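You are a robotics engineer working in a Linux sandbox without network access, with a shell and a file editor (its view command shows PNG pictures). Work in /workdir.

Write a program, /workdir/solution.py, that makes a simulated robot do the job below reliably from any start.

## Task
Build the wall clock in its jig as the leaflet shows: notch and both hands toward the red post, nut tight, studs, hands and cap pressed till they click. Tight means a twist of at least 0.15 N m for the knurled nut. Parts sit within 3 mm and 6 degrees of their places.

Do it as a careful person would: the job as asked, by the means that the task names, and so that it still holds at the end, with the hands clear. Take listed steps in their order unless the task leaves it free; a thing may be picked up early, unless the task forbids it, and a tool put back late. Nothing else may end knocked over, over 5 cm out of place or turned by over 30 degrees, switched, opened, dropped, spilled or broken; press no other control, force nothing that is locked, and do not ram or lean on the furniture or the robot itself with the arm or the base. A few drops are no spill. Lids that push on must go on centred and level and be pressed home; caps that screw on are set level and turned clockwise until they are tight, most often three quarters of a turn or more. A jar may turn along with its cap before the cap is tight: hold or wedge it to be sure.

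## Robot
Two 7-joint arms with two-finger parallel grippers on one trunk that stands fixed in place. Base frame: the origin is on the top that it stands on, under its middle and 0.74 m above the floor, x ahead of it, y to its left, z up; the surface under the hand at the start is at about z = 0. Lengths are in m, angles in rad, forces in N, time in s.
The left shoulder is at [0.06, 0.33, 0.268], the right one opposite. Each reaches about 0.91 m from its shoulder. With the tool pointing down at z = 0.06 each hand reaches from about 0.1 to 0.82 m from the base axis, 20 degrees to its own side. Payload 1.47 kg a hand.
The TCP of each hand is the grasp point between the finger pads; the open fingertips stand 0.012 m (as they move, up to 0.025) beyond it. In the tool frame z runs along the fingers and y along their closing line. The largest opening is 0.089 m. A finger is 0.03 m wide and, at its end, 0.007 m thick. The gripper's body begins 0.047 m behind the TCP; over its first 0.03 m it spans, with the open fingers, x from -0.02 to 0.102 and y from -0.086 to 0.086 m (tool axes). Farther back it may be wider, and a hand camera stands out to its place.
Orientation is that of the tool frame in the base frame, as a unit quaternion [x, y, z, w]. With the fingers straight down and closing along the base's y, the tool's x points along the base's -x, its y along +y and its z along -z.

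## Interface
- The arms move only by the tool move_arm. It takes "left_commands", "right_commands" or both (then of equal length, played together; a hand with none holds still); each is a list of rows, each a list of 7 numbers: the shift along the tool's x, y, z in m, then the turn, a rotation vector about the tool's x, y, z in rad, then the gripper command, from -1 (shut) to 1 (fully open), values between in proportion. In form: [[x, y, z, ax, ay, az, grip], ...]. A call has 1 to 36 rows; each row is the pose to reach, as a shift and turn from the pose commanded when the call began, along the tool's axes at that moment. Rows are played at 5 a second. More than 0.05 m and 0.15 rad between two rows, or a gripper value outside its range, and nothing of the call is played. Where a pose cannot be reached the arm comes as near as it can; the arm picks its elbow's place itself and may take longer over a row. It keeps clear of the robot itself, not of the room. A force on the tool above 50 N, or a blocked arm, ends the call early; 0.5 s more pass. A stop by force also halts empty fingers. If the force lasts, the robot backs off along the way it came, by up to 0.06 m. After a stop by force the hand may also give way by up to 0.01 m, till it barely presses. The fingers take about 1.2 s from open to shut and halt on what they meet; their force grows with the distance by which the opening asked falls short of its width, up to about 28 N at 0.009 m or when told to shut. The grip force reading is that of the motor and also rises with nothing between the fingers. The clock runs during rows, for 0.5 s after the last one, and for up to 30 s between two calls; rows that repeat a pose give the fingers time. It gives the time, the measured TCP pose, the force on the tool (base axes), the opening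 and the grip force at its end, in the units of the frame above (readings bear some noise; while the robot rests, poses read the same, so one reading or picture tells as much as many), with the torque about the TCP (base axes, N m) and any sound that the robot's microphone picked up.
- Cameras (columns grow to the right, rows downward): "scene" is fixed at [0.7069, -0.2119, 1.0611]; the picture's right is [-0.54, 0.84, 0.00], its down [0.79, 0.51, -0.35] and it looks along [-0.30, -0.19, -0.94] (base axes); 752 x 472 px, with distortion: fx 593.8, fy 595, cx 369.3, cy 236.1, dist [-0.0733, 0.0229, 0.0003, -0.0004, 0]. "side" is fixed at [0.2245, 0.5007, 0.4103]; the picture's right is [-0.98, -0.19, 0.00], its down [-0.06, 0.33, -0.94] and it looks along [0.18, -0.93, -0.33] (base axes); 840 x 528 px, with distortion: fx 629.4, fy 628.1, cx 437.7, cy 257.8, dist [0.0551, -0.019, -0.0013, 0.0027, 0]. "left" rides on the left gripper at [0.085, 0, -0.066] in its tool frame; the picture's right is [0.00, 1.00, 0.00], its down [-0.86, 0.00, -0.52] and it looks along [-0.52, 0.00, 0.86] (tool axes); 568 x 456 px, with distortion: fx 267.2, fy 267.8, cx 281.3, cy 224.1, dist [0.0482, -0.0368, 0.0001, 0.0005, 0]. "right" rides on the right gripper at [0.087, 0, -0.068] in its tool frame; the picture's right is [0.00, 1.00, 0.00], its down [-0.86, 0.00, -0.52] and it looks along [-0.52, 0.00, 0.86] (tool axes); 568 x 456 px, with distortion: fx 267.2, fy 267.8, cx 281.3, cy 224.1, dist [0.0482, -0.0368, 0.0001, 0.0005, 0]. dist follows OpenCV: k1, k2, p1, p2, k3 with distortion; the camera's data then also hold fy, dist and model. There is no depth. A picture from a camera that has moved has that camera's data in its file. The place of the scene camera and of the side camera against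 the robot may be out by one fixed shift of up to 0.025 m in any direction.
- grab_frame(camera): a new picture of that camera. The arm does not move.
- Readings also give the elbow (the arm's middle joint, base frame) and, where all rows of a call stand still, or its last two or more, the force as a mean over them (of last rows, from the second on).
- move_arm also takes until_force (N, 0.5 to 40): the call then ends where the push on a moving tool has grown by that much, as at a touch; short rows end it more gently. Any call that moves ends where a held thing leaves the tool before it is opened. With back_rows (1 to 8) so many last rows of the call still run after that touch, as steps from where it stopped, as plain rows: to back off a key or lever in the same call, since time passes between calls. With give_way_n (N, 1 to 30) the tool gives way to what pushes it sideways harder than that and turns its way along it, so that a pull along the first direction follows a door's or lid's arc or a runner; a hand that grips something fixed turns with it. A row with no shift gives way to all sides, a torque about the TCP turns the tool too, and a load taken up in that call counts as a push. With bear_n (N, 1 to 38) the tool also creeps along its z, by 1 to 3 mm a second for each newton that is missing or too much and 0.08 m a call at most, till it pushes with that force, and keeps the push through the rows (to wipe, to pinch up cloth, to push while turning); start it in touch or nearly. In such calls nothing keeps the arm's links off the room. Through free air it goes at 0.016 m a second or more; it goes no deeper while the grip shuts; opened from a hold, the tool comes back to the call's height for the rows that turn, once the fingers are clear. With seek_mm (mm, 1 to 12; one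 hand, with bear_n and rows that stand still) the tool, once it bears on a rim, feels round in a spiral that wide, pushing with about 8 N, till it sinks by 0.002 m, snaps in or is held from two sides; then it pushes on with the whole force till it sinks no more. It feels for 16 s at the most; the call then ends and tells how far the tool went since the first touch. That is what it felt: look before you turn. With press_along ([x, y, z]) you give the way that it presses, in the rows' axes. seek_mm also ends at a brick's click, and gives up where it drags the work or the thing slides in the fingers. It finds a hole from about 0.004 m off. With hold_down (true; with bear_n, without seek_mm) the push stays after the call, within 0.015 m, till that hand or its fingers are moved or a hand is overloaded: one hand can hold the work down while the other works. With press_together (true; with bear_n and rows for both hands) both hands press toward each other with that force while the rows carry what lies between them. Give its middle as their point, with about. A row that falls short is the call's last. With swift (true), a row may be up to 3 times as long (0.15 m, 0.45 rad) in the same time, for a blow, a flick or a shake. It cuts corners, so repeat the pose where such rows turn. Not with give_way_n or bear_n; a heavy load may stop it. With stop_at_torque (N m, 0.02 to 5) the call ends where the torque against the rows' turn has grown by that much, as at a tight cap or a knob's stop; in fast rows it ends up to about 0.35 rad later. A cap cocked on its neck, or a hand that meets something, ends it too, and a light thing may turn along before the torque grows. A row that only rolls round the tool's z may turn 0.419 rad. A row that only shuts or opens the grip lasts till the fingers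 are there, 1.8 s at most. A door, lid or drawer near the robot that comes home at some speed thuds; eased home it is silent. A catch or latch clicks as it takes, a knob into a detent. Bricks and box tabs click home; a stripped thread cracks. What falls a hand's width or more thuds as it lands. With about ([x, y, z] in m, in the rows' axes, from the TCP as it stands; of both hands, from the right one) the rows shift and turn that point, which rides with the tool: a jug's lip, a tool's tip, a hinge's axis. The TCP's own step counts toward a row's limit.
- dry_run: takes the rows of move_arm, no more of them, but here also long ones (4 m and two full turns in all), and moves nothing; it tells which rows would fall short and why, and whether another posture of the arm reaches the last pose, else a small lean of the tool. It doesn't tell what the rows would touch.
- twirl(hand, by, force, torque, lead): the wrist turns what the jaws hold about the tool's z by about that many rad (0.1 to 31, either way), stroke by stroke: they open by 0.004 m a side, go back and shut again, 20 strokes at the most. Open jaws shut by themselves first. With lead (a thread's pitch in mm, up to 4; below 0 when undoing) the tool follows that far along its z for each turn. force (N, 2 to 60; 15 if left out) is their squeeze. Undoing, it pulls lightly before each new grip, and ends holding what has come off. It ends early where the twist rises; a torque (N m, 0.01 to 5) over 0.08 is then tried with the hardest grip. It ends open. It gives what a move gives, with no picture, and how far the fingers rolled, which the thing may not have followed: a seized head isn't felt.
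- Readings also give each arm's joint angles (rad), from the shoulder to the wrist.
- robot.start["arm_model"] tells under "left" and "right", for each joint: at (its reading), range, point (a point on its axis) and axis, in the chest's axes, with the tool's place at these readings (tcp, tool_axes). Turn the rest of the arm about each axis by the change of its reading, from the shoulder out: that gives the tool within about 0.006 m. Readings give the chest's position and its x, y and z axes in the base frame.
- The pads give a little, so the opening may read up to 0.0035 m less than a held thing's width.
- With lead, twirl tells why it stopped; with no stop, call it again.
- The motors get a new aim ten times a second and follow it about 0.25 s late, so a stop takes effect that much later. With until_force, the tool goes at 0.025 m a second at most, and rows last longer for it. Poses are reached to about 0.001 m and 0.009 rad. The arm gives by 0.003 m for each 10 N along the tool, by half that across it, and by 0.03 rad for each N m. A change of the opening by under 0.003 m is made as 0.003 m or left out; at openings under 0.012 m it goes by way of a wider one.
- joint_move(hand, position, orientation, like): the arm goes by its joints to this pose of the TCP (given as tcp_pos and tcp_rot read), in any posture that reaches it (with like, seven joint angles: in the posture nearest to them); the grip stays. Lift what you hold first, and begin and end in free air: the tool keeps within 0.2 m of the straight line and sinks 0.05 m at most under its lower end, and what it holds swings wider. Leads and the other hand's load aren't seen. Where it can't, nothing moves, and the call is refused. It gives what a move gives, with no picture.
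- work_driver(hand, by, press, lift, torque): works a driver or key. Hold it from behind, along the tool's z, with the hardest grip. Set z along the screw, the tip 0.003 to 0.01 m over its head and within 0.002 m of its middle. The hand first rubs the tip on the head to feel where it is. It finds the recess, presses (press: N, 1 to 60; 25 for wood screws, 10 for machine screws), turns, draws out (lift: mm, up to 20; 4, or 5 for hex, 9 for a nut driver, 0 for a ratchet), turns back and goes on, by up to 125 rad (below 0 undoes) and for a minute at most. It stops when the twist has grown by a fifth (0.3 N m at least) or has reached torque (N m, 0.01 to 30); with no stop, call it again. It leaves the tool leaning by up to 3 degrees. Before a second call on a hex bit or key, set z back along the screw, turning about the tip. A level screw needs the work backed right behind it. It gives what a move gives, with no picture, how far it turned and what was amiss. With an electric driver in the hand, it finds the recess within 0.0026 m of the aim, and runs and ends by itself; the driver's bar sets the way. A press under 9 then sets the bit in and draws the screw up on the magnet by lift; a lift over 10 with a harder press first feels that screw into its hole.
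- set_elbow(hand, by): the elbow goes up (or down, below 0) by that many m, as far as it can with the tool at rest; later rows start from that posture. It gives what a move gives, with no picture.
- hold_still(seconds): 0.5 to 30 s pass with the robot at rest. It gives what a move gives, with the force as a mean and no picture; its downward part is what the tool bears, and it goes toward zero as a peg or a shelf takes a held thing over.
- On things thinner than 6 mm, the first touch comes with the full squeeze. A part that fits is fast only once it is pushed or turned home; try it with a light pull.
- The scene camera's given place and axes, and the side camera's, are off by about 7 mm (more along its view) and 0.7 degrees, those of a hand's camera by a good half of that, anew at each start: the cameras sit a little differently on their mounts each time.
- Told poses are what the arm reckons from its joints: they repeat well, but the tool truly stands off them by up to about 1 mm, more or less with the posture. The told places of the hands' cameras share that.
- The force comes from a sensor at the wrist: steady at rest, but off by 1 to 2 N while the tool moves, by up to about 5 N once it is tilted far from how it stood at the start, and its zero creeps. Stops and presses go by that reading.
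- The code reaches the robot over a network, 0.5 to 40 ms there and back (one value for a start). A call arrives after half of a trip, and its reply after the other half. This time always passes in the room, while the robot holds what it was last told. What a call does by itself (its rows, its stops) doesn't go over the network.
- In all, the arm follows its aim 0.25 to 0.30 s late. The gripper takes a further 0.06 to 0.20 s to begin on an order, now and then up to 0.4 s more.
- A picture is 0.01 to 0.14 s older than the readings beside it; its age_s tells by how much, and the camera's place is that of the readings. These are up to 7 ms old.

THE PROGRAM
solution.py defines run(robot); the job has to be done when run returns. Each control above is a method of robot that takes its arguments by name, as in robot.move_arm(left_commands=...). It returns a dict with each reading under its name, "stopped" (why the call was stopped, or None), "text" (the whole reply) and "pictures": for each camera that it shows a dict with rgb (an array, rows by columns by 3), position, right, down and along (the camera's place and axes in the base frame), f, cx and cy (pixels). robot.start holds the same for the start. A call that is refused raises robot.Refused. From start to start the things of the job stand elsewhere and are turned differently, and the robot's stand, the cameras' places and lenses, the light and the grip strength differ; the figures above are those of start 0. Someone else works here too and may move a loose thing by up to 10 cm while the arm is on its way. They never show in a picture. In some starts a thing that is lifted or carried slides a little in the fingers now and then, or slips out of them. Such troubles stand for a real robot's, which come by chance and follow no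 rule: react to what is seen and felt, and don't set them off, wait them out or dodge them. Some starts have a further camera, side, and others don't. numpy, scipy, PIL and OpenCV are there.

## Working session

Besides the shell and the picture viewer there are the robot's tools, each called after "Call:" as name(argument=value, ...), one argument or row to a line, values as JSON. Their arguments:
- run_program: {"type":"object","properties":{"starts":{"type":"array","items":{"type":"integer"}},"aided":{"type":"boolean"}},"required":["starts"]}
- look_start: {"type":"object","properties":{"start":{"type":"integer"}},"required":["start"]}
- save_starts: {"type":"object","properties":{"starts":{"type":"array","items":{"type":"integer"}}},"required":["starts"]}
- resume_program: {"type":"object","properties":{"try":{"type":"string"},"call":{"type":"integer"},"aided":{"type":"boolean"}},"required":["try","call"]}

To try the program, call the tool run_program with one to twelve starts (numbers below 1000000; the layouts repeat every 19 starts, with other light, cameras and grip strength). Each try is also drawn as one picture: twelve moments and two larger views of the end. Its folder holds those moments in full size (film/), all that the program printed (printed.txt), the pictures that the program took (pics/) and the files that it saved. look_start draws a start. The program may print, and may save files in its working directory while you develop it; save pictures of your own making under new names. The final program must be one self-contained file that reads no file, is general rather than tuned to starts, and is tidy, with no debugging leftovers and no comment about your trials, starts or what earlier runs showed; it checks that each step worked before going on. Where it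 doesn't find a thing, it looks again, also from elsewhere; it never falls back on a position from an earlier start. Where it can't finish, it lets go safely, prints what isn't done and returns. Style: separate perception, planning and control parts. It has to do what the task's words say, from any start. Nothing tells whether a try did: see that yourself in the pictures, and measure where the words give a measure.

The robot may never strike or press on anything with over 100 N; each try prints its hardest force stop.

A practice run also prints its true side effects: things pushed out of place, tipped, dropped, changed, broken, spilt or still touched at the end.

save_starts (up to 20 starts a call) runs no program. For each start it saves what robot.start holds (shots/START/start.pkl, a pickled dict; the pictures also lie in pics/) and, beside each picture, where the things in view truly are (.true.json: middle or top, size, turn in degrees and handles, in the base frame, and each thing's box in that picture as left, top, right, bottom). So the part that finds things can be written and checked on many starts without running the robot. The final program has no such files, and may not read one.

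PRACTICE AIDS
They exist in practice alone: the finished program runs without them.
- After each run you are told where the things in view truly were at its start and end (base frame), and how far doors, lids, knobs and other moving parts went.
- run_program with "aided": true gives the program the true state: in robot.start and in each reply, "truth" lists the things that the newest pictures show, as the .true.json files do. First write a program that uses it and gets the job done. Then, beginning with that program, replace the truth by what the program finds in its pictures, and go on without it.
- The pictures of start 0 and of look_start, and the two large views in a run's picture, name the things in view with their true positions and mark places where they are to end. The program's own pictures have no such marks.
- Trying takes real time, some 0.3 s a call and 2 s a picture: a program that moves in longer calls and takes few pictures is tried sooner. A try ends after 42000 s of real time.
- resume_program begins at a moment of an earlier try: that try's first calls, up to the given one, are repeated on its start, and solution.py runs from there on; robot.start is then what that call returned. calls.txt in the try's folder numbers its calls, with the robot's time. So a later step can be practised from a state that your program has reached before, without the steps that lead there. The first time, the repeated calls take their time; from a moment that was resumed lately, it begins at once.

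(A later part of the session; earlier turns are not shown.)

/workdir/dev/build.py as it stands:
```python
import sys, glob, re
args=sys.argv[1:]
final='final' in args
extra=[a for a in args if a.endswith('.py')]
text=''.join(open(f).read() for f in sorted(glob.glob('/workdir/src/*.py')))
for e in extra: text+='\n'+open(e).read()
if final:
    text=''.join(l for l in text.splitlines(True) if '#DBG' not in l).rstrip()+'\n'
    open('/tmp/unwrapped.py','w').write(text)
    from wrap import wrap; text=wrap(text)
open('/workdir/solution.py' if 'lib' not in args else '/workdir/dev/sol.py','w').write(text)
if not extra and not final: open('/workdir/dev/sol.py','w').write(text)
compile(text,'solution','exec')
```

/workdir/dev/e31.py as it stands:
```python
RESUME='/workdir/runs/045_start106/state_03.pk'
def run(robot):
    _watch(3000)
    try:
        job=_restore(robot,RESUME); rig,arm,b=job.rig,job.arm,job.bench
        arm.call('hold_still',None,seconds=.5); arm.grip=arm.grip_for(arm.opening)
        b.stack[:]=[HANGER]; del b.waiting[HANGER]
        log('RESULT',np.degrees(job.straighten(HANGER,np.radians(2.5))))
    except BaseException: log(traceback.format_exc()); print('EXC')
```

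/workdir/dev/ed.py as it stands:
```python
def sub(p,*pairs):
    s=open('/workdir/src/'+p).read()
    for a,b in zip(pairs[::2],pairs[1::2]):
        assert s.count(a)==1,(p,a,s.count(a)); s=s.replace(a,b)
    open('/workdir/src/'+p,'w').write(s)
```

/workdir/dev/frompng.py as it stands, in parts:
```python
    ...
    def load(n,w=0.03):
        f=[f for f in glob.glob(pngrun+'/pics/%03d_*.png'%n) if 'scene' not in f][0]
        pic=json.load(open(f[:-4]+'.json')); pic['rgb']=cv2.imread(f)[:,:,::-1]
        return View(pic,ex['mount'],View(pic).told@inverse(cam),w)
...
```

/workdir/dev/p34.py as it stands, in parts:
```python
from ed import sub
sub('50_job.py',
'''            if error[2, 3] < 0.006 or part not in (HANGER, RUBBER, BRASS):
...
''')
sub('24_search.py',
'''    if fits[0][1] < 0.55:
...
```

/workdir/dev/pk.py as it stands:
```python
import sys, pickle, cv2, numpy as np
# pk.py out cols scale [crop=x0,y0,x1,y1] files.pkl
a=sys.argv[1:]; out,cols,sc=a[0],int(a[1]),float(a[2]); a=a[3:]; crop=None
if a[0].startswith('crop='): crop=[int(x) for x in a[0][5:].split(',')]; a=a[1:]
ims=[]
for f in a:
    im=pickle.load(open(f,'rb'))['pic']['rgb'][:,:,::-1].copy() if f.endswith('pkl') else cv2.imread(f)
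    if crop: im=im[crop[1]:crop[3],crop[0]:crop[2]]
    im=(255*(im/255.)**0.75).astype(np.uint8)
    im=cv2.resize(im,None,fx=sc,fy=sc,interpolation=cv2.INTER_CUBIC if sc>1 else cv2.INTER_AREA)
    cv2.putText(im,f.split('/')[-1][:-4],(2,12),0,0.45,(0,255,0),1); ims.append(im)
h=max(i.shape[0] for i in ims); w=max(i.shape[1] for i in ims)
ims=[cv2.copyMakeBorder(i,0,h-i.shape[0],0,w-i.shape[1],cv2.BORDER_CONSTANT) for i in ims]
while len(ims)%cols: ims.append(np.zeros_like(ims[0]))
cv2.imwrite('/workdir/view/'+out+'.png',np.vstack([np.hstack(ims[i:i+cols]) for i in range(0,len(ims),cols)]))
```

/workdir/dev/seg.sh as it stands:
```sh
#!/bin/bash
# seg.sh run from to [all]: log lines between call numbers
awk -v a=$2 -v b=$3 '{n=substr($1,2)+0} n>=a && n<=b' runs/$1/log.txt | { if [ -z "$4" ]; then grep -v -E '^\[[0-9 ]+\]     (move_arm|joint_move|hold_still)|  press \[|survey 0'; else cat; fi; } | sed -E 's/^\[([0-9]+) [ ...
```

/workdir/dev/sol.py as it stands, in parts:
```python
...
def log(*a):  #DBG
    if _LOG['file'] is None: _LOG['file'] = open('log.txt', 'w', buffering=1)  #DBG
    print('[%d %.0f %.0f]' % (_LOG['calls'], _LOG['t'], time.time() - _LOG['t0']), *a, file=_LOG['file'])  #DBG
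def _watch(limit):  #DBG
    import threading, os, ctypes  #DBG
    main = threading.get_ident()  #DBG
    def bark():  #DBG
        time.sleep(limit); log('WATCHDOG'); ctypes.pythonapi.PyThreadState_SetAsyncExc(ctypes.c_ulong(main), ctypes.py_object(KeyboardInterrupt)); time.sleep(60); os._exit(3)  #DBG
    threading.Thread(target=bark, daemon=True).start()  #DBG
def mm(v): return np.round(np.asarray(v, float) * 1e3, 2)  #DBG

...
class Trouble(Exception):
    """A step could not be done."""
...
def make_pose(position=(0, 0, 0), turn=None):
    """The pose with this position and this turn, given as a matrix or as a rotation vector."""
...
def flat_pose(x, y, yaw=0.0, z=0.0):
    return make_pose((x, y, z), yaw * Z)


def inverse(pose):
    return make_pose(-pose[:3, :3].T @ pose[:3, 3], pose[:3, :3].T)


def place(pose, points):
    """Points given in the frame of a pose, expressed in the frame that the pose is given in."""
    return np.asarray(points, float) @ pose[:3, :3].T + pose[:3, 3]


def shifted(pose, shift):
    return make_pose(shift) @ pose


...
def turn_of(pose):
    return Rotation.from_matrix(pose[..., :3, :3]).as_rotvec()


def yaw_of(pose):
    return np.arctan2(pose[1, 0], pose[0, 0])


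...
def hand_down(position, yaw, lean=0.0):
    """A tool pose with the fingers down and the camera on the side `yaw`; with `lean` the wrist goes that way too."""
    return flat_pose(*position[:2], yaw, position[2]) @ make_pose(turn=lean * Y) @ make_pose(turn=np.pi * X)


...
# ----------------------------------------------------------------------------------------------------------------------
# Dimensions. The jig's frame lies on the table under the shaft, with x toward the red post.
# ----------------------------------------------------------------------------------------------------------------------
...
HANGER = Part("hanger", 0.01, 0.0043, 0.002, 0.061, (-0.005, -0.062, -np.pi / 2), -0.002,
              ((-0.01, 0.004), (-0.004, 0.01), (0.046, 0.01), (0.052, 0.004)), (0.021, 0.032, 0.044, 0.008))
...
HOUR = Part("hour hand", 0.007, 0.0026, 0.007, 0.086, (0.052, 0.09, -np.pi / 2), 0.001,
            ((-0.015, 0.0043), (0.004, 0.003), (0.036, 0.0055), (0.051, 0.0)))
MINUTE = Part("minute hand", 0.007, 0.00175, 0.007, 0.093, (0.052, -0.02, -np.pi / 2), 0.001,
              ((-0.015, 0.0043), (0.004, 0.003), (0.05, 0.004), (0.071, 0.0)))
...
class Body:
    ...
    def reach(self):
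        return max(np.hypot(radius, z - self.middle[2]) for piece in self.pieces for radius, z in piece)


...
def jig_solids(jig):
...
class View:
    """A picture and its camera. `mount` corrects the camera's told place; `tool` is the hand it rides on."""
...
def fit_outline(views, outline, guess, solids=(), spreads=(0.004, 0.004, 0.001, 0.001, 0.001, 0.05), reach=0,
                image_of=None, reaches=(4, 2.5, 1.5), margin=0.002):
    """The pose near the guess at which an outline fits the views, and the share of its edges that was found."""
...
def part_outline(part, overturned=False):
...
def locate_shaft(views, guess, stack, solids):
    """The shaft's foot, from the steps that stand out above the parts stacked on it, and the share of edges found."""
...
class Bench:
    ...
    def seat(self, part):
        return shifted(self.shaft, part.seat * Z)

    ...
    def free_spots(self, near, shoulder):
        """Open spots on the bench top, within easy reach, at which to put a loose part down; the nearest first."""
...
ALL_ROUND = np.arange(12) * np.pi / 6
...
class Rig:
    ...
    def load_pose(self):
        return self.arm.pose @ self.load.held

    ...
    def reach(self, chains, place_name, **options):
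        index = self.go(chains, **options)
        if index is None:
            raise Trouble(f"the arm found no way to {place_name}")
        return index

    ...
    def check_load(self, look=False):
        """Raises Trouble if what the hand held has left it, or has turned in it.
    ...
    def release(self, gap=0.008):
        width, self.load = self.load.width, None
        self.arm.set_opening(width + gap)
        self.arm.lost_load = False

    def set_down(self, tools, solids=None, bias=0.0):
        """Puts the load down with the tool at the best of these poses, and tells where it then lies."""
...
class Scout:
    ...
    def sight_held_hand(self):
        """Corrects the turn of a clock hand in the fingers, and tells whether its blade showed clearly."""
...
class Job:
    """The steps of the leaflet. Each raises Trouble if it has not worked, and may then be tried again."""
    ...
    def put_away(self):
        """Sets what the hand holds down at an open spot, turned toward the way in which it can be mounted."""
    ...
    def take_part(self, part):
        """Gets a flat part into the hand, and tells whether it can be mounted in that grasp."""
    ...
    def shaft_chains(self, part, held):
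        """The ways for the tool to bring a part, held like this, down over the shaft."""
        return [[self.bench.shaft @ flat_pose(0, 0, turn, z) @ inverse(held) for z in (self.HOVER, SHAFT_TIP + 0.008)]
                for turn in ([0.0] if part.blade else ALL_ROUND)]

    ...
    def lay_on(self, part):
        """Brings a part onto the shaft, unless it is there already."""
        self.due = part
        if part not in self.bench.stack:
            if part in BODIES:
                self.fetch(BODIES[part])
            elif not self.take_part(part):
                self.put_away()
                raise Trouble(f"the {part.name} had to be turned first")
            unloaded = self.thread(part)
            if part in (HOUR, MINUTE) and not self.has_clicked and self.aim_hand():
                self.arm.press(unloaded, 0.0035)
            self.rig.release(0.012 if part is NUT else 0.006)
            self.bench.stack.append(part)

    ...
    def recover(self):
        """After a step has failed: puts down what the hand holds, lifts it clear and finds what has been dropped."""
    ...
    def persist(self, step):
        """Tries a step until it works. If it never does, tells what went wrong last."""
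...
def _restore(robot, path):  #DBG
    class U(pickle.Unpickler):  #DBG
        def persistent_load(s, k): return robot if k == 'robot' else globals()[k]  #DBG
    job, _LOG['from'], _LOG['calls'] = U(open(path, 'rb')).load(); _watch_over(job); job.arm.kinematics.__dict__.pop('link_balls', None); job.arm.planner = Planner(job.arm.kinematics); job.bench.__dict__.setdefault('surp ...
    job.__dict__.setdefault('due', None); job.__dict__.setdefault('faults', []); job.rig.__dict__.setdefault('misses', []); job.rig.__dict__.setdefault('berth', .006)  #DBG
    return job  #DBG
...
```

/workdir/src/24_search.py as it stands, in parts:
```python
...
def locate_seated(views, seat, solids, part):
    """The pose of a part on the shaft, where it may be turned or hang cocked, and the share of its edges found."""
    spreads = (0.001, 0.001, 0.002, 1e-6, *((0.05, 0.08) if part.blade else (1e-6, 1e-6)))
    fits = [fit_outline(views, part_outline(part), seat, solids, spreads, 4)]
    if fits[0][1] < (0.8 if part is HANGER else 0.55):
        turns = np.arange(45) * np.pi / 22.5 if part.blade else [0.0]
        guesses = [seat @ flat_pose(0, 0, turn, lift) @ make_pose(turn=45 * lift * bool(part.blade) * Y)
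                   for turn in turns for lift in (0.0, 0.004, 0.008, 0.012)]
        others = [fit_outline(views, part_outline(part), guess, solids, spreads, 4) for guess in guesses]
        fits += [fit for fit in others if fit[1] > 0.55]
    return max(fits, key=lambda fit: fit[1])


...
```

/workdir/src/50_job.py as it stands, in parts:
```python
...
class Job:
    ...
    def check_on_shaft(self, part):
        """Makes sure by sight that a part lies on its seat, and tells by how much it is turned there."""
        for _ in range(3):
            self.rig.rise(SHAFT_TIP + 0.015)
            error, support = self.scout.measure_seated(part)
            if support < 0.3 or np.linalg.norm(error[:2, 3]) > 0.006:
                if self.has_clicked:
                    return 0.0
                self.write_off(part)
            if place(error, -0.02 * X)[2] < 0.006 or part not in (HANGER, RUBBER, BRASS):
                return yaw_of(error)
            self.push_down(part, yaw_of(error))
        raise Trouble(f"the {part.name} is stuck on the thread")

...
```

Call:
resume_program(
  try="046_start106",
  call=87,
  aided=true,
)

```text
start 106: the program ran to its end; ended at 163 s after 23 calls; force stops 0; side effects: none; picture: runs/050_start106/film.png
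truly, at the start (base frame, m): steel hanger middle [0.139, 0.2, 0.023], turned 131.0 degrees; rubber washer middle [0.278, 0.319, 0.024], turned -139.0 degrees; poured clock face middle [0.587, 0.592, 0.043], turned -113.0 degrees; brass washer middle [0.239, 0.285, 0.023], turned -139.0 degrees; knurled nut middle [0.566, 0.334, 0.005], turned -67.0 degrees; hour stud middle [0.036, 0.135, 0.006], turned -98.0 degrees; hour stud middle [0.32, 0.063, 0.006], turned 173.0 degrees; hour stud middle [0.482, 0.204, 0.006], turned -30.0 degrees; hour stud middle [0.384, 0.212, 0.006], turned 172.0 degrees; short hour hand middle [0.295, 0.259, 0.026], turned 131.0 degrees; long minute hand middle [0.204, 0.18, 0.026], turned 131.0 degrees; white cap middle [0.288, 0.479, 0.006], turned 161.0 degrees; leaflet middle [0.574, 0.118, 0.133], turned -136.0 degrees; clock movement middle [0.428, 0.393, 0.075], turned -135.0 degrees; parts board middle [0.206, 0.25, 0.011], turned -139.0 degrees
truly, at the end (base frame, m): steel hanger middle [0.443, 0.378, 0.064], turned -134.0 degrees; rubber washer middle [0.278, 0.319, 0.024], turned -139.0 degrees; poured clock face middle [0.587, 0.592, 0.043], turned -113.0 degrees; brass washer middle [0.239, 0.285, 0.023], turned -139.0 degrees; knurled nut middle [0.566, 0.334, 0.005], turned -67.0 degrees; hour stud middle [0.036, 0.135, 0.006], turned -98.0 degrees; hour stud middle [0.32, 0.063, 0.006], turned 173.0 degrees; hour stud middle [0.482, 0.204, 0.006], turned -30.0 degrees; hour stud middle [0.384, 0.212, 0.006], turned 172.0 degrees; short hour hand middle [0.295, 0.259, 0.026], turned 131.0 degrees; long minute hand middle [0.204, 0.18, 0.026], turned 131.0 degrees; white cap middle [0.288, 0.479, 0.006], turned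 161.0 degrees; clock movement middle [0.428, 0.392, 0.075], turned -135.0 degrees; parts board middle [0.206, 0.25, 0.011], turned -139.0 degrees; leaflet middle [0.574, 0.118, 0.133], turned -136.0 degrees
```

```bash
cd /workdir && for r in 050; do W=190 bash dev/seg.sh ${r}_start106 0 200 | grep -v "^[0-9]* shaft"; done
```

```text
68 seated hanger [ 0.25 0.18 21.55] [-0.049 35.622 -0.178] 0.958
68 TRUTH steel hanger tool [-4.7 1.9 -7.1] jig [-3.2 -1.1 8. ] yaw 0 tilt 36 0 [0.052, 0.089]
72 push 4 [ 0.42 0.28 23.02]
74 push 7 [0.52 0.38 0.22]
82 seated hanger [0.18 0.23 3.11] [0. 0.182 0.604] 0.776
82 TRUTH steel hanger tool [ 0.1 0.1 -2.1] jig [ 0.1 -0.6 2. ] yaw 1 tilt 10 0 [0.061, 0.066]
82 RESULT 0.604
```

```bash
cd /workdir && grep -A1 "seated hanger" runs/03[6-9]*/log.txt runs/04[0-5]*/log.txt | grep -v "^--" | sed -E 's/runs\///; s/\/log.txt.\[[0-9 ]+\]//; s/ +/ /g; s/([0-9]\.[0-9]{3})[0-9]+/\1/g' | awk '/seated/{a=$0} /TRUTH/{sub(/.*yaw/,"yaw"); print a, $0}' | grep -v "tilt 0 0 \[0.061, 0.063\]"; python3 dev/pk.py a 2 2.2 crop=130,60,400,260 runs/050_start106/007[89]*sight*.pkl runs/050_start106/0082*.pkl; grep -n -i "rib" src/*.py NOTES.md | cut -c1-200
```

```text
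036_start45 seated hanger [-0.73 0.12 3.22] [0. 0.242 0.911] 0.727 yaw 1 tilt 10 0 [0.061, 0.066]
040_start33 seated hanger [-0.04 -0.16 1.48] [0. 0.901 1.813] 0.824 yaw 2 tilt 10 0 [0.061, 0.066]
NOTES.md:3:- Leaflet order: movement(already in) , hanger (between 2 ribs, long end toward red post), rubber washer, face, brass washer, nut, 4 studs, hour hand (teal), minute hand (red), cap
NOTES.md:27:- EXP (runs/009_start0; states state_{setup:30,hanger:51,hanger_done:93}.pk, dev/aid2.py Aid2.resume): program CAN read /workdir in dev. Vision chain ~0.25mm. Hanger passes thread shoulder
```

View /workdir/view/a.png

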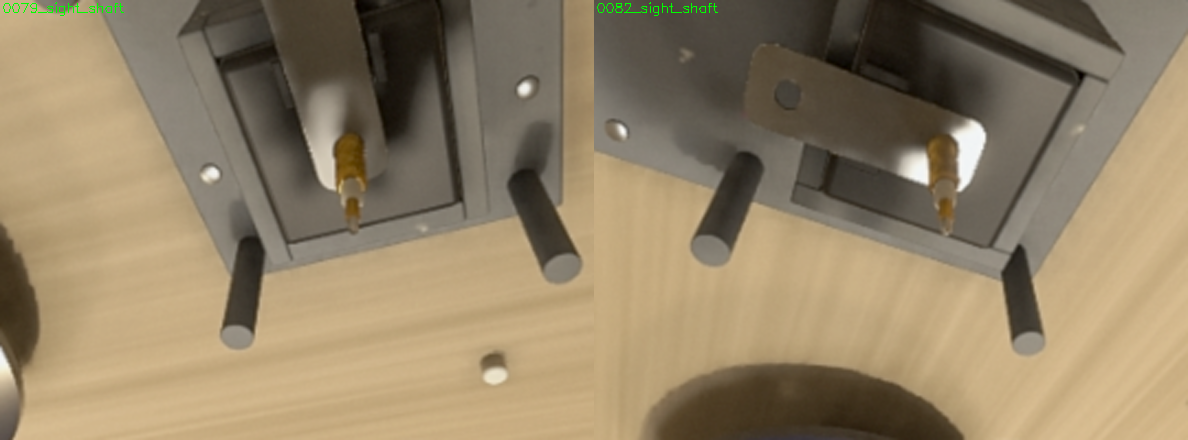

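```bash
cd /workdir && python3 - <<'EOF'
import pickle,glob
for r in ('036_start45','040_start33'):
    last=None
    for f in sorted(glob.glob(f'runs/{r}/*.pkl')):
        d=pickle.load(open(f,'rb'))
        for t in d.get('truth') or []:
            if t['name']=='steel hanger':
                k=(t['tilt'],tuple(t['foot_top_z']),t['yaw'])
                if k!=last: print(r,f.split('/')[-1],k)
                last=k
EOF
grep -n "def fit_outline" -A42 src/20_perception.py; grep -n "def part_outline" -A22 src/2*.py
```

```text
040_start33 0007_over.pkl (0, (0.022, 0.024), 135.0)
040_start33 0166_held.pkl (0, (0.126, 0.127), -135.0)
040_start33 0178_shaft.pkl (10, (0.061, 0.066), -133.0)
040_start33 0247_dial.pkl (0, (0.061, 0.063), -134.0)
040_start33 0330_shaft.pkl (0, (0.061, 0.063), -136.0)
040_start33 0463_stud.pkl (0, (0.061, 0.063), -135.0)
040_start33 0483_stud.pkl (0, (0.061, 0.063), -136.0)
040_start33 0735_stud.pkl (0, (0.061, 0.063), -135.0)
040_start33 0779_held.pkl (0, (0.061, 0.063), -136.0)
231:def fit_outline(views, outline, guess, solids=(), spreads=(0.004, 0.004, 0.001, 0.001, 0.001, 0.05), reach=0,
232-                image_of=None, reaches=(4, 2.5, 1.5), margin=0.002):
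233-    """The pose near the guess at which an outline fits the views, and the share of its edges that was found."""
234-    edge_sets = [Edges(view, outline, guess, solids, image_of and image_of(view), margin) for view in views]
235-    edge_sets = [edges for edges in edge_sets if len(edges.points) >= 8]
236-    if not edge_sets:
237-        return guess, 0.0
238-    shifts = [edges.best_shift(guess, reach)[0] for edges in edge_sets] if reach else None
239-    change = refine(edge_sets, lambda p, index: (guess @ make_pose(p[:3], p[3:]), None), spreads, reaches, shifts)
240-    pose = guess @ make_pose(change[:3], change[3:])
241-    _LOG['edges'] = (edge_sets, pose)  #DBG
242-    return pose, float(np.average([edges.support(pose) for edges in edge_sets], weights=[len(e.points) for e in edge_sets]))
243-
244-
245-def jig_outline():
246-    outline = Outline(0.004).rectangle(PLATE_LOW, PLATE_HIGH, PLATE_HIGH[2])
247-    for half in (HOUSING_HALF, POCKET_HALF):
248-        outline.rectangle((-half, -half), (half, half), HOUSING_TOP)
249-    for post in POSTS:
250-        outline.circle(post, POST_RADIUS, POST_TOP).column(post, POST_RADIUS, 0.02, POST_TOP - 0.002)
251-    return outline.column(RED_POST, RED_POST_RADIUS, 0.015, RED_POST_TOP - 0.002)
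252-
253-
254-def board_outline():
255-    outline = Outline(0.004).rectangle(np.negative(BOARD_HALF), BOARD_HALF, BOARD_TOP)
256-    for hole in BOARD_HOLES:
257-        outline.circle(hole, 0.0028, BOARD_TOP)
258-    for (x, y), half in RIDGES:
259-        for side, end in itertools.product((-1, 1), repeat=2):
260-            outline.line((x + end * 0.011, y + side * half, RIDGE_TOP), (x + end * 0.018, y + side * half, RIDGE_TOP))
261-    return outline
262-
263-
264-def disc_outline():
265-    return Outline(0.004).circle((0, 0), FACE_RADIUS, 0)
266-
267-
268-def face_outline():
269-    """The edges of the clock face; its frame lies in its top, with x toward the notch."""
270-    outline = Outline(0.004).circle((0, 0), FACE_RADIUS, 0, 0.07, 2 * np.pi - 0.07)
271-    outline.spacing = 0.0015
272-    for hole in STUD_HOLES:
273-        outline.circle(hole, 0.0056, 0).circle(hole, 0.0031, 0)
src/20_perception.py:281:def part_outline(part, overturned=False):
src/20_perception.py-282-    outline, top = Outline(0.0012), 0.0 if overturned else part.height
src/20_perception.py-283-    if part is not CAP:
src/20_perception.py-284-        outline.circle((0, 0), part.hole, top)
src/20_perception.py-285-    if part is not HANGER:
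src/20_perception.py-286-        outline.circle((0, 0), part.radius, top)
src/20_perception.py-287-    for (start, end), side in itertools.product(zip(part.blade, part.blade[1:]), (-1, 1)):
src/20_perception.py-288-        start, end = (np.array([x, side * y, min(top, 0.0018)]) for x, y in (start, end))
src/20_perception.py-289-        if part is HANGER:
src/20_perception.py-290-            if start[1] == end[1]:
src/20_perception.py-291-                outline.line(start, end)
src/20_perception.py-292-        elif start[0] > 0:
src/20_perception.py-293-            outline.line(start + max(0.009 - start[0], 0) * unit(end - start), end)
src/20_perception.py-294-    if part is HANGER:
src/20_perception.py-295-        outline.circle((0.042, 0), 0.0033, part.height)
src/20_perception.py-296-        for x in (part.blade[0][0], part.blade[-1][0]):
src/20_perception.py-297-            outline.line((x, -0.004, part.height), (x, 0.004, part.height))
src/20_perception.py-298-    return outline
src/20_perception.py-299-
src/20_perception.py-300-
src/20_perception.py-301-def locate_shaft(views, guess, stack, solids):
src/20_perception.py-302-    """The shaft's foot, from the steps that stand out above the parts stacked on it, and the share of edges found."""
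src/20_perception.py-303-    outline, steps, low = Outline(0.0008), [], stack
```

```bash
cd /workdir/dev && cat > t79.py <<'EOF'
import sol,pickle,glob,time,re
from sol import *
for r in sorted(glob.glob('/workdir/runs/0[45]*')):
    try: L=open(r+'/log.txt').read().split('\n')
    except: continue
    for i,l in enumerate(L):
        if 'seated hanger' not in l: continue
        n=int(l[1:].split()[0]); fs=[f for f in sorted(glob.glob(r+'/*shaft.pkl')) if int(f.split('/')[-1][:4])<=n][-2:]
        if len(fs)<2: continue
        ds=[pickle.load(open(f,'rb')) for f in fs]
        vs=[View(d['pic'],d['mount'],d['tool'],d['w']) for d in ds]; sh=ds[0]['shaft']; sh=flat_pose(*locate_shaft(vs,sh,.064,[])[0][:2,3],yaw_of(sh)); seat=shifted(sh,HANGER.seat*Z)
        out=[]
        for roll in (0,-.17,.17):
            p,s=fit_outline(vs,part_outline(HANGER),seat@make_pose(.0017*Z*bool(roll),roll*X),jig_solids(sh)[3:4],(.001,.001,.002,.1,.05,.08),4); e=inverse(seat)@p
            out.append((round(s,2),float(mm(e[2,3]).round(1)),np.degrees(turn_of(e)).round(1).tolist()))
        print(r[14:],out[0],max(out) if max(out)[0]>out[0][0]+.02 else '',re.sub('.*yaw','yaw',L[i+1])[:40] if 'TRUTH' in L[i+1] else '')
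EOF
python3 t79.py
```

```text
040_start26 (0.91, 0.5, [-0.9, -0.1, -0.7])  yaw -1 tilt 0 0 [0.061, 0.063]
040_start29 (0.97, 0.6, [0.3, -0.1, 0.5])  yaw 1 tilt 0 0 [0.061, 0.063]
040_start32 (0.94, 0.2, [-0.8, 0.5, 0.0])  yaw 0 tilt 0 0 [0.061, 0.063]
040_start33 (0.88, 1.8, [5.7, 0.6, 1.6])  yaw 2 tilt 10 0 [0.061, 0.066]
040_start37 (0.98, 0.2, [-0.6, -0.5, 0.3])  yaw 0 tilt 0 0 [0.061, 0.063]
040_start45 (0.95, 0.8, [-1.5, 0.3, -0.1])  yaw 0 tilt 0 0 [0.061, 0.063]
043_start39 (0.98, 2.4, [-9.3, -0.4, -1.2])  
043_start40 (0.97, 0.3, [-1.3, -0.6, 0.5])  
043_start41 (0.87, 2.4, [-6.3, 0.5, -1.6])  
043_start43 (0.98, 0.7, [-0.2, -0.2, 0.5])  
043_start44 (0.99, 0.6, [-0.8, 0.1, 0.4])  
043_start53 (0.97, 0.5, [-0.5, -0.4, 0.2])  
043_start54 (0.92, 0.2, [-0.7, 0.1, 0.1])  
043_start55 (0.97, 0.8, [-0.4, -0.1, -0.5])  
045_start102 (0.96, 0.3, [-0.8, 0.2, -0.8])  yaw -1 tilt 0 0 [0.061, 0.063]
045_start106 (0.96, 0.5, [1.2, -0.1, -0.1])  yaw 0 tilt 0 0 [0.061, 0.063]
045_start108 (0.93, 0.8, [-1.3, -0.1, 0.4])  yaw 0 tilt 0 0 [0.061, 0.063]
046_start106 (0.33, 0.8, [3.3, 3.6, -1.3])  yaw 0 tilt 36 0 [0.052, 0.089]
046_start106 (0.99, -0.2, [1.9, 0.6, 0.8])  yaw 1 tilt 0 0 [0.061, 0.063]
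046_start106 (1.0, 8.4, [-9.2, -12.9, -3.2])  yaw -4 tilt 17 0 [0.065, 0.084]
046_start106 (0.68, 4.8, [1.9, -12.8, 0.9]) (0.77, 6.6, [2.1, -11.8, 1.2]) yaw 0 tilt 14 0 [0.065, 0.081]
046_start106 (0.17, 5.6, [-6.3, 0.7, -3.3])  yaw 20 tilt 20 0 [0.07, 0.093]
047_start106 (0.97, -0.1, [2.0, 0.5, 0.1])  yaw 0 tilt 0 0 [0.061, 0.063]
048_start106 (0.63, 7.6, [3.6, 13.3, -1.7]) (0.96, 12.7, [3.4, 21.8, -1.2]) yaw -1 tilt 24 0 [0.054, 0.08]
048_start106 (0.97, -0.3, [2.2, 0.8, 0.3])  yaw 0 tilt 0 0 [0.061, 0.063]
049_start106 (0.94, 0.4, [1.2, 0.2, -0.9])  yaw -1 tilt 0 0 [0.061, 0.063]
050_start106 (0.34, 1.2, [2.4, 4.1, -1.2])  yaw 0 tilt 36 0 [0.052, 0.089]
050_start106 (0.98, 2.0, [10.0, 0.3, 0.7])  yaw 1 tilt 10 0 [0.061, 0.066]
```

```bash
cd /workdir/dev && cat > p35.py <<'EOF'
from ed import sub
sub('50_job.py',
'''                return yaw_of(error)
            self.push_down''','''                return yaw_of(error) + 0.4 * error[2, 1]  # the hanger's edge rides up on the rib to which it is turned
            self.push_down''')
sub('24_search.py',
'''    spreads = (0.001, 0.001, 0.002, 1e-6, *((0.05, 0.08) if part.blade else (1e-6, 1e-6)))
''','''    spreads = (0.001, 0.001, 0.002, 0.1 if part is HANGER else 1e-6, *((0.05, 0.08) if part.blade else (1e-6, 1e-6)))
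''')
EOF
python3 p35.py; cd ..; python3 dev/build.py dev/e31.py; tail -2 runs/050_start106/calls.txt
```

```text
109 163.3 s hold_still
110 163.3 s grab_frame
```

Call:
resume_program(
  try="050_start106",
  call=109,
  aided=true,
)

```text
start 106: the program ran to its end; ended at 187 s after 22 calls; force stops 0; side effects: none; picture: runs/051_start106/film.png
truly, at the start (base frame, m): steel hanger middle [0.139, 0.2, 0.023], turned 131.0 degrees; rubber washer middle [0.278, 0.319, 0.024], turned -139.0 degrees; poured clock face middle [0.587, 0.592, 0.043], turned -113.0 degrees; brass washer middle [0.239, 0.285, 0.023], turned -139.0 degrees; knurled nut middle [0.566, 0.334, 0.005], turned -67.0 degrees; hour stud middle [0.036, 0.135, 0.006], turned -98.0 degrees; hour stud middle [0.32, 0.063, 0.006], turned 173.0 degrees; hour stud middle [0.482, 0.204, 0.006], turned -30.0 degrees; hour stud middle [0.384, 0.212, 0.006], turned 172.0 degrees; short hour hand middle [0.295, 0.259, 0.026], turned 131.0 degrees; long minute hand middle [0.204, 0.18, 0.026], turned 131.0 degrees; white cap middle [0.288, 0.479, 0.006], turned 161.0 degrees; leaflet middle [0.574, 0.118, 0.133], turned -136.0 degrees; clock movement middle [0.428, 0.393, 0.075], turned -135.0 degrees; parts board middle [0.206, 0.25, 0.011], turned -139.0 degrees
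truly, at the end (base frame, m): steel hanger middle [0.443, 0.378, 0.062], turned -135.0 degrees; rubber washer middle [0.278, 0.319, 0.024], turned -139.0 degrees; poured clock face middle [0.587, 0.592, 0.043], turned -113.0 degrees; brass washer middle [0.239, 0.285, 0.023], turned -139.0 degrees; knurled nut middle [0.566, 0.334, 0.005], turned -67.0 degrees; hour stud middle [0.036, 0.135, 0.006], turned -98.0 degrees; hour stud middle [0.32, 0.063, 0.006], turned 173.0 degrees; hour stud middle [0.482, 0.204, 0.006], turned -30.0 degrees; hour stud middle [0.384, 0.212, 0.006], turned 172.0 degrees; short hour hand middle [0.295, 0.259, 0.026], turned 131.0 degrees; long minute hand middle [0.204, 0.18, 0.026], turned 131.0 degrees; white cap middle [0.288, 0.479, 0.006], turned 161.0 degrees; clock movement middle [0.428, 0.393, 0.075], turned -135.0 degrees; parts board middle [0.206, 0.25, 0.011], turned -139.0 degrees; leaflet middle [0.574, 0.118, 0.133], turned -136.0 degrees
```

```bash
cd /workdir && W=170 bash dev/seg.sh 051_start106 0 200 all | grep -v "^[0-9]* shaft\|joint_move\|hold_still"
```

```text
66 seated hanger [0.04 0.47 1.64] [9.527 0.162 0.706] 0.934
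66 TRUTH steel hanger tool [-0.1 0.6 -2. ] jig [ 0.3 -0.7 2. ] yaw 1 tilt 10 0 [0.061, 0.066]
67 move_arm p [414.4 415.9 176.7] F [-0.1 -0.2 -0.1] w 28.1 
69 move_arm p [444.1 380.2 112.5] F [-0.2 -0.2 0.3] w 28.1 
70 move_arm p [444.3 380.2 112.9] F [-0.3 -0.2 -0.1] w 28.1 
71 move_arm {'until_force': 3.0} p [444.8 380.3 89.7] OFF [-0.13 -0.59 -1.62] 0.004 F [-0.3 -0.5 0.7] w 28.1 stopped in row 13 (left hand): touch
72 move_arm p [444.7 380.3 89.5] F [ 0. -0.4 0.1] w 0.0 
73 move_arm {'stop_at_torque': 0.15} p [443.5 378.3 89.6] F [-0.2 -0.1 0.3] w 0.0 
74 move_arm p [443.5 378.3 89.6] F [0.1 0.1 0.6] w 25.9 
75 move_arm p [443.4 378.7 145.9] F [ 0. -0.4 0. ] w 25.9 
81 seated hanger [-0.11 0.22 1.71] [-0.034 0.500 0.463] 0.950
81 TRUTH steel hanger tool [ 0.4 0.4 -0.1] jig [-0.2 -0.6 0. ] yaw 0 tilt 0 0 [0.061, 0.063]
81 RESULT 0.450
```

```bash
cd /workdir/dev && cat > e32.py <<'EOF'
RESUME='/workdir/runs/045_start106/state_03.pk'
def run(robot):
    _watch(5000)
    try:
        job=_restore(robot,RESUME); rig,arm,b=job.rig,job.arm,job.bench
        rnd=np.random.default_rng(SEED)
        def get(part):
            if not job.take_part(part):
                job.put_away(); raise Trouble('had to be turned')
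            rig.reach(job.shaft_chains(part, rig.load.held), "the shaft", margin=0.002); rig.check_load()
            if part.blade: job.scout.sight_held_hand()
        for part,count in PLAN:
            slot=b.waiting[part]; reason=job.persist(lambda: get(part))
            for k in range(count):
                if reason: break
                spots=b.free_spots(place(b.jig,(0,-.4,0)),arm.kinematics.shoulder)[:30]; spot=spots[rnd.integers(len(spots))]
                tools=[hand_down(spot+.13*Z,yaw,lean) for yaw in ALL_ROUND for lean in (-1.5,-1.2,1.0)]
                rig.reach([[t] for t in tools],'drop',bias=np.array([3*(t@rig.load.held)[2,2] for t in tools]))
                rig.dropped=(part,rig.load_pose[:3,3]); rig.release(); log('TRIAL',part.name,k)
                with suppress(Trouble): job.recover()
                reason=job.persist(lambda: get(part)); log('RESULT',reason)
            if not reason: b.waiting[part]=rig.set_down([slot@inverse(rig.load.held)])
    except BaseException: log(traceback.format_exc()); print('EXC')
SEED=1; PLAN=[(MINUTE,4),(HOUR,4)]
Job.ATTEMPTS=5
EOF
cd ..; python3 dev/build.py dev/e32.py
```

```text
(no output)
```

Call:
resume_program(
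  try="045_start106",
  call=59,
  aided=true,
)

```text
start 106: the program ran to its end; ended at 2483 s after 1791 calls; force stops 0; side effects: none; picture: runs/052_start106/film.png
truly, at the start (base frame, m): steel hanger middle [0.139, 0.2, 0.023], turned 131.0 degrees; rubber washer middle [0.278, 0.319, 0.024], turned -139.0 degrees; poured clock face middle [0.587, 0.592, 0.043], turned -113.0 degrees; brass washer middle [0.239, 0.285, 0.023], turned -139.0 degrees; knurled nut middle [0.566, 0.334, 0.005], turned -67.0 degrees; hour stud middle [0.036, 0.135, 0.006], turned -98.0 degrees; hour stud middle [0.32, 0.063, 0.006], turned 173.0 degrees; hour stud middle [0.482, 0.204, 0.006], turned -30.0 degrees; hour stud middle [0.384, 0.212, 0.006], turned 172.0 degrees; short hour hand middle [0.295, 0.259, 0.026], turned 131.0 degrees; long minute hand middle [0.204, 0.18, 0.026], turned 131.0 degrees; white cap middle [0.288, 0.479, 0.006], turned 161.0 degrees; leaflet middle [0.574, 0.118, 0.133], turned -136.0 degrees; clock movement middle [0.428, 0.393, 0.075], turned -135.0 degrees; parts board middle [0.206, 0.25, 0.011], turned -139.0 degrees
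truly, at the end (base frame, m): steel hanger middle [0.139, 0.2, 0.023], turned 131.0 degrees; rubber washer middle [0.278, 0.319, 0.024], turned -139.0 degrees; poured clock face middle [0.587, 0.592, 0.043], turned -113.0 degrees; brass washer middle [0.239, 0.285, 0.023], turned -139.0 degrees; knurled nut middle [0.566, 0.334, 0.005], turned -67.0 degrees; hour stud middle [0.036, 0.135, 0.006], turned -98.0 degrees; hour stud middle [0.32, 0.063, 0.006], turned 173.0 degrees; hour stud middle [0.482, 0.204, 0.006], turned -30.0 degrees; hour stud middle [0.384, 0.212, 0.006], turned 172.0 degrees; short hour hand middle [0.251, 0.041, 0.006], turned -86.0 degrees; long minute hand middle [0.456, -0.221, 0.002], turned 82.0 degrees; white cap middle [0.288, 0.479, 0.006], turned 161.0 degrees; parts board middle [0.206, 0.25, 0.011], turned -139.0 degrees; leaflet middle [0.574, 0.118, 0.133], turned -136.0 degrees; clock movement middle [0.428, 0.393, 0.075], turned -135.0 degrees
```

```bash
cd /workdir; W=150 bash dev/seg.sh 052_start106 0 9000 | grep -E "TRIAL|RESULT|RAISED|stray| part |Error" | awk '!/stray/{print; n=0} /stray/{if(n++<2)print}' | head -70
```

```text
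68 part minute hand [-0.33 0.28 0.98] -0.172 0.922 lean 8.537e-07 cost 3.816e-08 0.044
88 TRIAL minute hand 0
117 stray minute hand [ 84.78 -490.82 1.03] [0.023 0.013 0.999] 0.951 1.0 0.63
125 part minute hand [-0.53 0.02 0.52] 0.331 0.968 lean 0.0 cost 0.0 0.084
137 RESULT None
141 TRIAL minute hand 1
169 stray minute hand [ 82.3 -416.57 1.32] [-0.015 0.009 0.999] 0.961 1.0 0.78
177 part minute hand [-0.16 -0.22 0.82] 0.185 0.964 lean 0.0 cost 0.0 0.071
189 RESULT None
193 TRIAL minute hand 2
221 stray minute hand [ 106.83 -492.44 1.09] [-0.058 -0.011 0.998] 0.974 1.0 -2.95
229 part minute hand [ 0.37 -0.11 1.05] 1.298 0.937 lean 0.0 cost 0.0 0.067
242 RESULT None
246 TRIAL minute hand 3
273 stray minute hand [ 92.01 -471.59 8.96] [ 0.115 0.059 -0.991] 0.896 1.0 -1.1
281 part minute hand [-0.25 0.61 1.26] -0.608 0.811 lean 34.377 cost 1.892 inf
292 RAISED the minute hand slipped out of the fingers
461 RAISED a minute hand was not found
586 RAISED a minute hand was not found
709 RAISED a minute hand was not found
833 RAISED a minute hand was not found
833 RESULT a minute hand was not found
842 part hour hand [0.08 0.73 0.76] -0.234 0.963 lean 0.0 cost 3.816e-08 0.202
857 TRIAL hour hand 0
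885 stray hour hand [ 36.01 -502.12 1.3 ] [0.009 0.016 0.999] 0.967 1.0 0.44
893 part hour hand [-0.48 0.24 0.5 ] -0.190 0.959 lean 11.459 cost 1.501 0.083
905 RESULT None
910 TRIAL hour hand 1
938 stray hour hand [ 135. -382.51 15.21] [ 0.454 -0.076 -0.887] 0.418 1.0 5.71
955 stray hour hand [ 108.44 -367.61 11.94] [ 0.245 -0.068 0.967] 0.504 1.0 7.72
1114 RAISED a hour hand was not found
1161 stray hour hand [ 109.2 -367.45 9.06] [0.324 0.073 0.943] 0.508 1.0 6.51
1211 stray hour hand [ 134.8 -382.03 14.96] [ 0.478 -0.052 -0.876] 0.471 1.0 5.56
1260 RAISED a hour hand was not found
1309 stray hour hand [ 109.55 -364.8 2.6 ] [0.342 0.022 0.939] 0.532 1.0 0.2
1359 stray hour hand [ 135.77 -383.54 11.65] [ 0.350 0.031 -0.936 ] 0.442 1.0 2.64
1408 RAISED a hour hand was not found
1456 stray hour hand [ 109.34 -366.93 8.7 ] [0.276 0.059 0.959] 0.516 1.0 6.54
1508 stray hour hand [ 136.35 -383.73 13.26] [ 0.391 0.034 -0.919] 0.454 1.0 4.08
1557 RAISED a hour hand was not found
1605 stray hour hand [ 109.92 -366.94 7.3 ] [0.212 0.067 0.974] 0.475 1.0 5.3
1655 stray hour hand [ 136.12 -383.58 13.71] [ 0.441 0.017 -0.896] 0.446 1.0 4.34
1704 RAISED a hour hand was not found
1752 stray hour hand [ 109.44 -367.12 8.44] [0.282 0.044 0.958] 0.512 1.0 6.46
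1801 stray hour hand [ 135.23 -381.41 16.43] [ 0.426 -0.082 -0.900] 0.422 1.0 6.4
1850 RAISED a hour hand was not found
1850 RESULT a hour hand was not found
```

```bash
cd /workdir; W=170 bash dev/seg.sh 052_start106 281 300 all | head -40; W=170 bash dev/seg.sh 052_start106 910 940 | grep TRUTH; grep -n "def match_part" -A62 src/24_search.py
```

```text
281 part minute hand [-0.25 0.61 1.26] -0.608 0.811 lean 34.377 cost 1.892 inf
281 TRUTH long minute hand tool [ 0.8 -1.2 -0.3] jig [-1.3 0.6 -0.2] yaw 180 tilt 175 173 [-0.005, 0.009]
282 scene [ 9.99 12.24 -0.82] 0.471 0.870 0.870
283 move_arm p [162.6 -2.9 48.5] F [ 0.5 -0.6 1. ] w 25.9 
284 move_arm p [162.4 -1.7 48.6] F [ 0.5 -0.4 0.8] w 25.9 
285 move_arm p [162.5 -1.8 48.5] F [ 0.5 -0.2 0.4] w 25.9 
286 move_arm {'until_force': 4} p [162.4 -2.1 33.2] F [ 0.3 -0.4 0.3] w 25.9 
286 take: touched False short -0.07
287 move_arm p [162.4 -2.1 33.1] F [ 0.2 -0.4 0.3] w 14.0 
288 hold_still {'seconds': 0.5} p [162.4 -2.1 33.1] F [ 0.3 -0.4 0.3] w 14.0 
288 held [10.55 -0.13 22.21] 14.0
289 move_arm p [162.8 -2.1 68.3] F [ 0.1 -0.3 0.3] w 14.0 
290 move_arm p [162.4 -2. 99.2] F [0.3 0.1 0. ] w 14.0 
291 joint_move p [330.2 -8.5 155.6] OFF [-83.1 -78.52 8.48] 0.528 F [ 0.4 -1.5 2.8] w 0.0 heard: thud | stopped (left hand): the held thing left the tool
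291 POSTURE differs 0.356 [ 0.88 -0.23 0.037 2.693 0.421 0.234 1.131]
292 hold_still {'seconds': 1.5} p [328.5 -7.5 153.5] OFF [-0.73 -2.55 1.12] 0.007 F [-0.2 -0.5 0.7] w 0.0 
292 RAISED the minute hand slipped out of the fingers
292 TROUBLE the minute hand slipped out of the fingers 
292 DROPPED minute hand at [ 223.76 -347.12 132.97]
293 hold_still {'seconds': 2} p [328.5 -7.5 153.5] F [-0.1 -0.6 0.7] w 0.0 
294 move_arm p [328.5 -7.5 153.4] F [-0.1 -0.5 0.7] w 29.9 
295 joint_move p [316.1 -11. 198.1] F [-0.4 -0.7 0.2] w 29.9 
296 hold_still {'seconds': 0.5} p [316.1 -10.9 198.1] F [-0.4 -0.8 0. ] w 29.9 
298 joint_move p [325.7 9.4 197.8] F [ 0. -0.4 0.2] w 29.9 
299 hold_still {'seconds': 0.5} p [325.9 9.4 197.9] F [ 0. -0.5 0.2] w 29.9 
300 TRUTH long minute hand tool [203.7 59. 157.6] jig [ 209.6 -88.2 -134.5] yaw 172 tilt 175 0 [-0.005, 0.009]
921 TRUTH short hour hand tool [-61.4 -28.3 128.7] jig [ 37.4 39.6 -134.8] yaw 4 tilt 90 0 [-0.002, 0.015]
938 TRUTH short hour hand tool [-3.3 -2.3 3.4] jig [ 0.8 -3.9 -3.4] yaw -93 tilt 90 153 [-0.002, 0.015]
195:def match_part(views, grid, solids, part):
196-    """The poses on the surface of a grid at which a flat part's shape stands out, the best first."""
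197-    oddness = cue_map(views, grid + 0.003 * Z, partial(part_cue, part), solids)
198-    down, across = (grid[1, 0] - grid[0, 0]) * (1, 1, 0), (grid[0, 1] - grid[0, 0]) * (1, 1, 0)
199-    steps = np.arange(-int(0.06 / np.linalg.norm(down)), int(0.06 / np.linalg.norm(down)) + 1)
200-    offsets = steps[:, None, None] * down + steps[:, None] * across
201-    yaws, scores = np.radians(np.arange(0, 360, 6)) if part.blade else [0.0], []
202-    for yaw in yaws:
203-        x, y, _ = np.moveaxis(place(flat_pose(*part.middle[:2], -yaw), offsets), -1, 0)
204-        inside = (part.margin(x, y) < 0) & (np.hypot(x, y) > part.hole)
205-        around = np.abs(part.margin(x, y) - 0.005) < 0.002
206-        scores.append(cv2.filter2D(oddness, -1, inside / inside.sum() - around / around.sum(), borderType=cv2.BORDER_CONSTANT))
207-    best, turns = np.max(scores, 0), np.argmax(scores, 0)
208-    _LOG['odd'] = (oddness, best); log('match', np.round([best[index] for index in peaks(best, 0.1)[:5]], 2))  #DBG
209-    return [flat_pose(*grid[index][:2], yaws[turns[index]], grid[index][2]) @ flat_pose(-part.middle[0], 0) for index in peaks(best, 0.2)]
210-
211-
212-def locate_part(views, guess, solids, part):
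213-    """The pose of a flat part that may lean, or lie end for end or overturned, and the share of its edges found."""
214-    spreads = (0.004, 0.004, 0.005, 0.05 if part.blade else 0.15, 0.15, 0.1 if part.blade else 1e-6)
215-    guesses = [guess, guess @ flat_pose(2 * part.middle[0], 0, np.pi)] if part is HANGER else [guess]
216-    guesses += [guess @ make_pose(part.height * Z, np.pi * X)] * (part in (HOUR, MINUTE))
217-    if not part.blade:
218-        guesses += [guess @ make_pose(0.004 * Z, 0.35 * heading(yaw)) for yaw in np.arange(6) * np.pi / 3]
219-    fits = [best_fit(views, part_outline(part, trial[2, 2] < 0), [trial], spreads, solids) for trial in guesses]
220-    log('fits', [round(fit[1], 2) for fit in fits])  #DBG
221-    return max(fits, key=lambda fit: fit[1])
222-
223-
224-def locate_seated(views, seat, solids, part):
225-    """The pose of a part on the shaft, where it may be turned or hang cocked, and the share of its edges found."""
226-    spreads = (0.001, 0.001, 0.002, 0.1 if part is HANGER else 1e-6, *((0.05, 0.08) if part.blade else (1e-6, 1e-6)))
227-    fits = [fit_outline(views, part_outline(part), seat, solids, spreads, 4)]
228-    if fits[0][1] < (0.8 if part is HANGER else 0.55):
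229-        turns = np.arange(45) * np.pi / 22.5 if part.blade else [0.0]
230-        guesses = [seat @ flat_pose(0, 0, turn, lift) @ make_pose(turn=45 * lift * bool(part.blade) * Y)
231-                   for turn in turns for lift in (0.0, 0.004, 0.008, 0.012)]
232-        others = [fit_outline(views, part_outline(part), guess, solids, spreads, 4) for guess in guesses]
233-        fits += [fit for fit in others if fit[1] > 0.55]
234-    return max(fits, key=lambda fit: fit[1])
235-
236-
237-def shows_rubber(view, pose):
238-    """Whether the rubber washer lies at this pose: its edges show there, and it is far darker than the rest."""
239-    pose, support = fit_outline([view], part_outline(RUBBER), pose, (), (0.002, 0.001, 0.002, 0.03, 0.1, 1e-6), 4, margin=0.0)
240-    shade = np.median(sample(view.image, view.project(place(pose, ring(0.0075, RUBBER.height)))))
241-    log('rubber', support, shade / np.median(view.image))  #DBG
242-    return support > 0.3 and shade < 0.45 * np.median(view.image)
243-
244-
245-def find_items(views, grid, solids, wanted, known):
246-    """Those of the wanted bodies that the views show on the surface of the grid, apart from the known items.
247-
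248-    Clear finds are taken as they come, doubtful ones afterwards and the best of them first."""
249-    wanted, found, candidates = list(wanted), [], []
250-
251-    def enter(item, mismatch, limit):
252-        others = solids + [other.ball for other in known + found]
253-        if mismatch < limit and item.body in wanted and distance_to(others, item.centre) > 0:
254-            log('found', item.body.name, mm(item.centre), item.axis, mismatch)  #DBG
255-            found.append(item)
256-            wanted.remove(item.body)
257-
```

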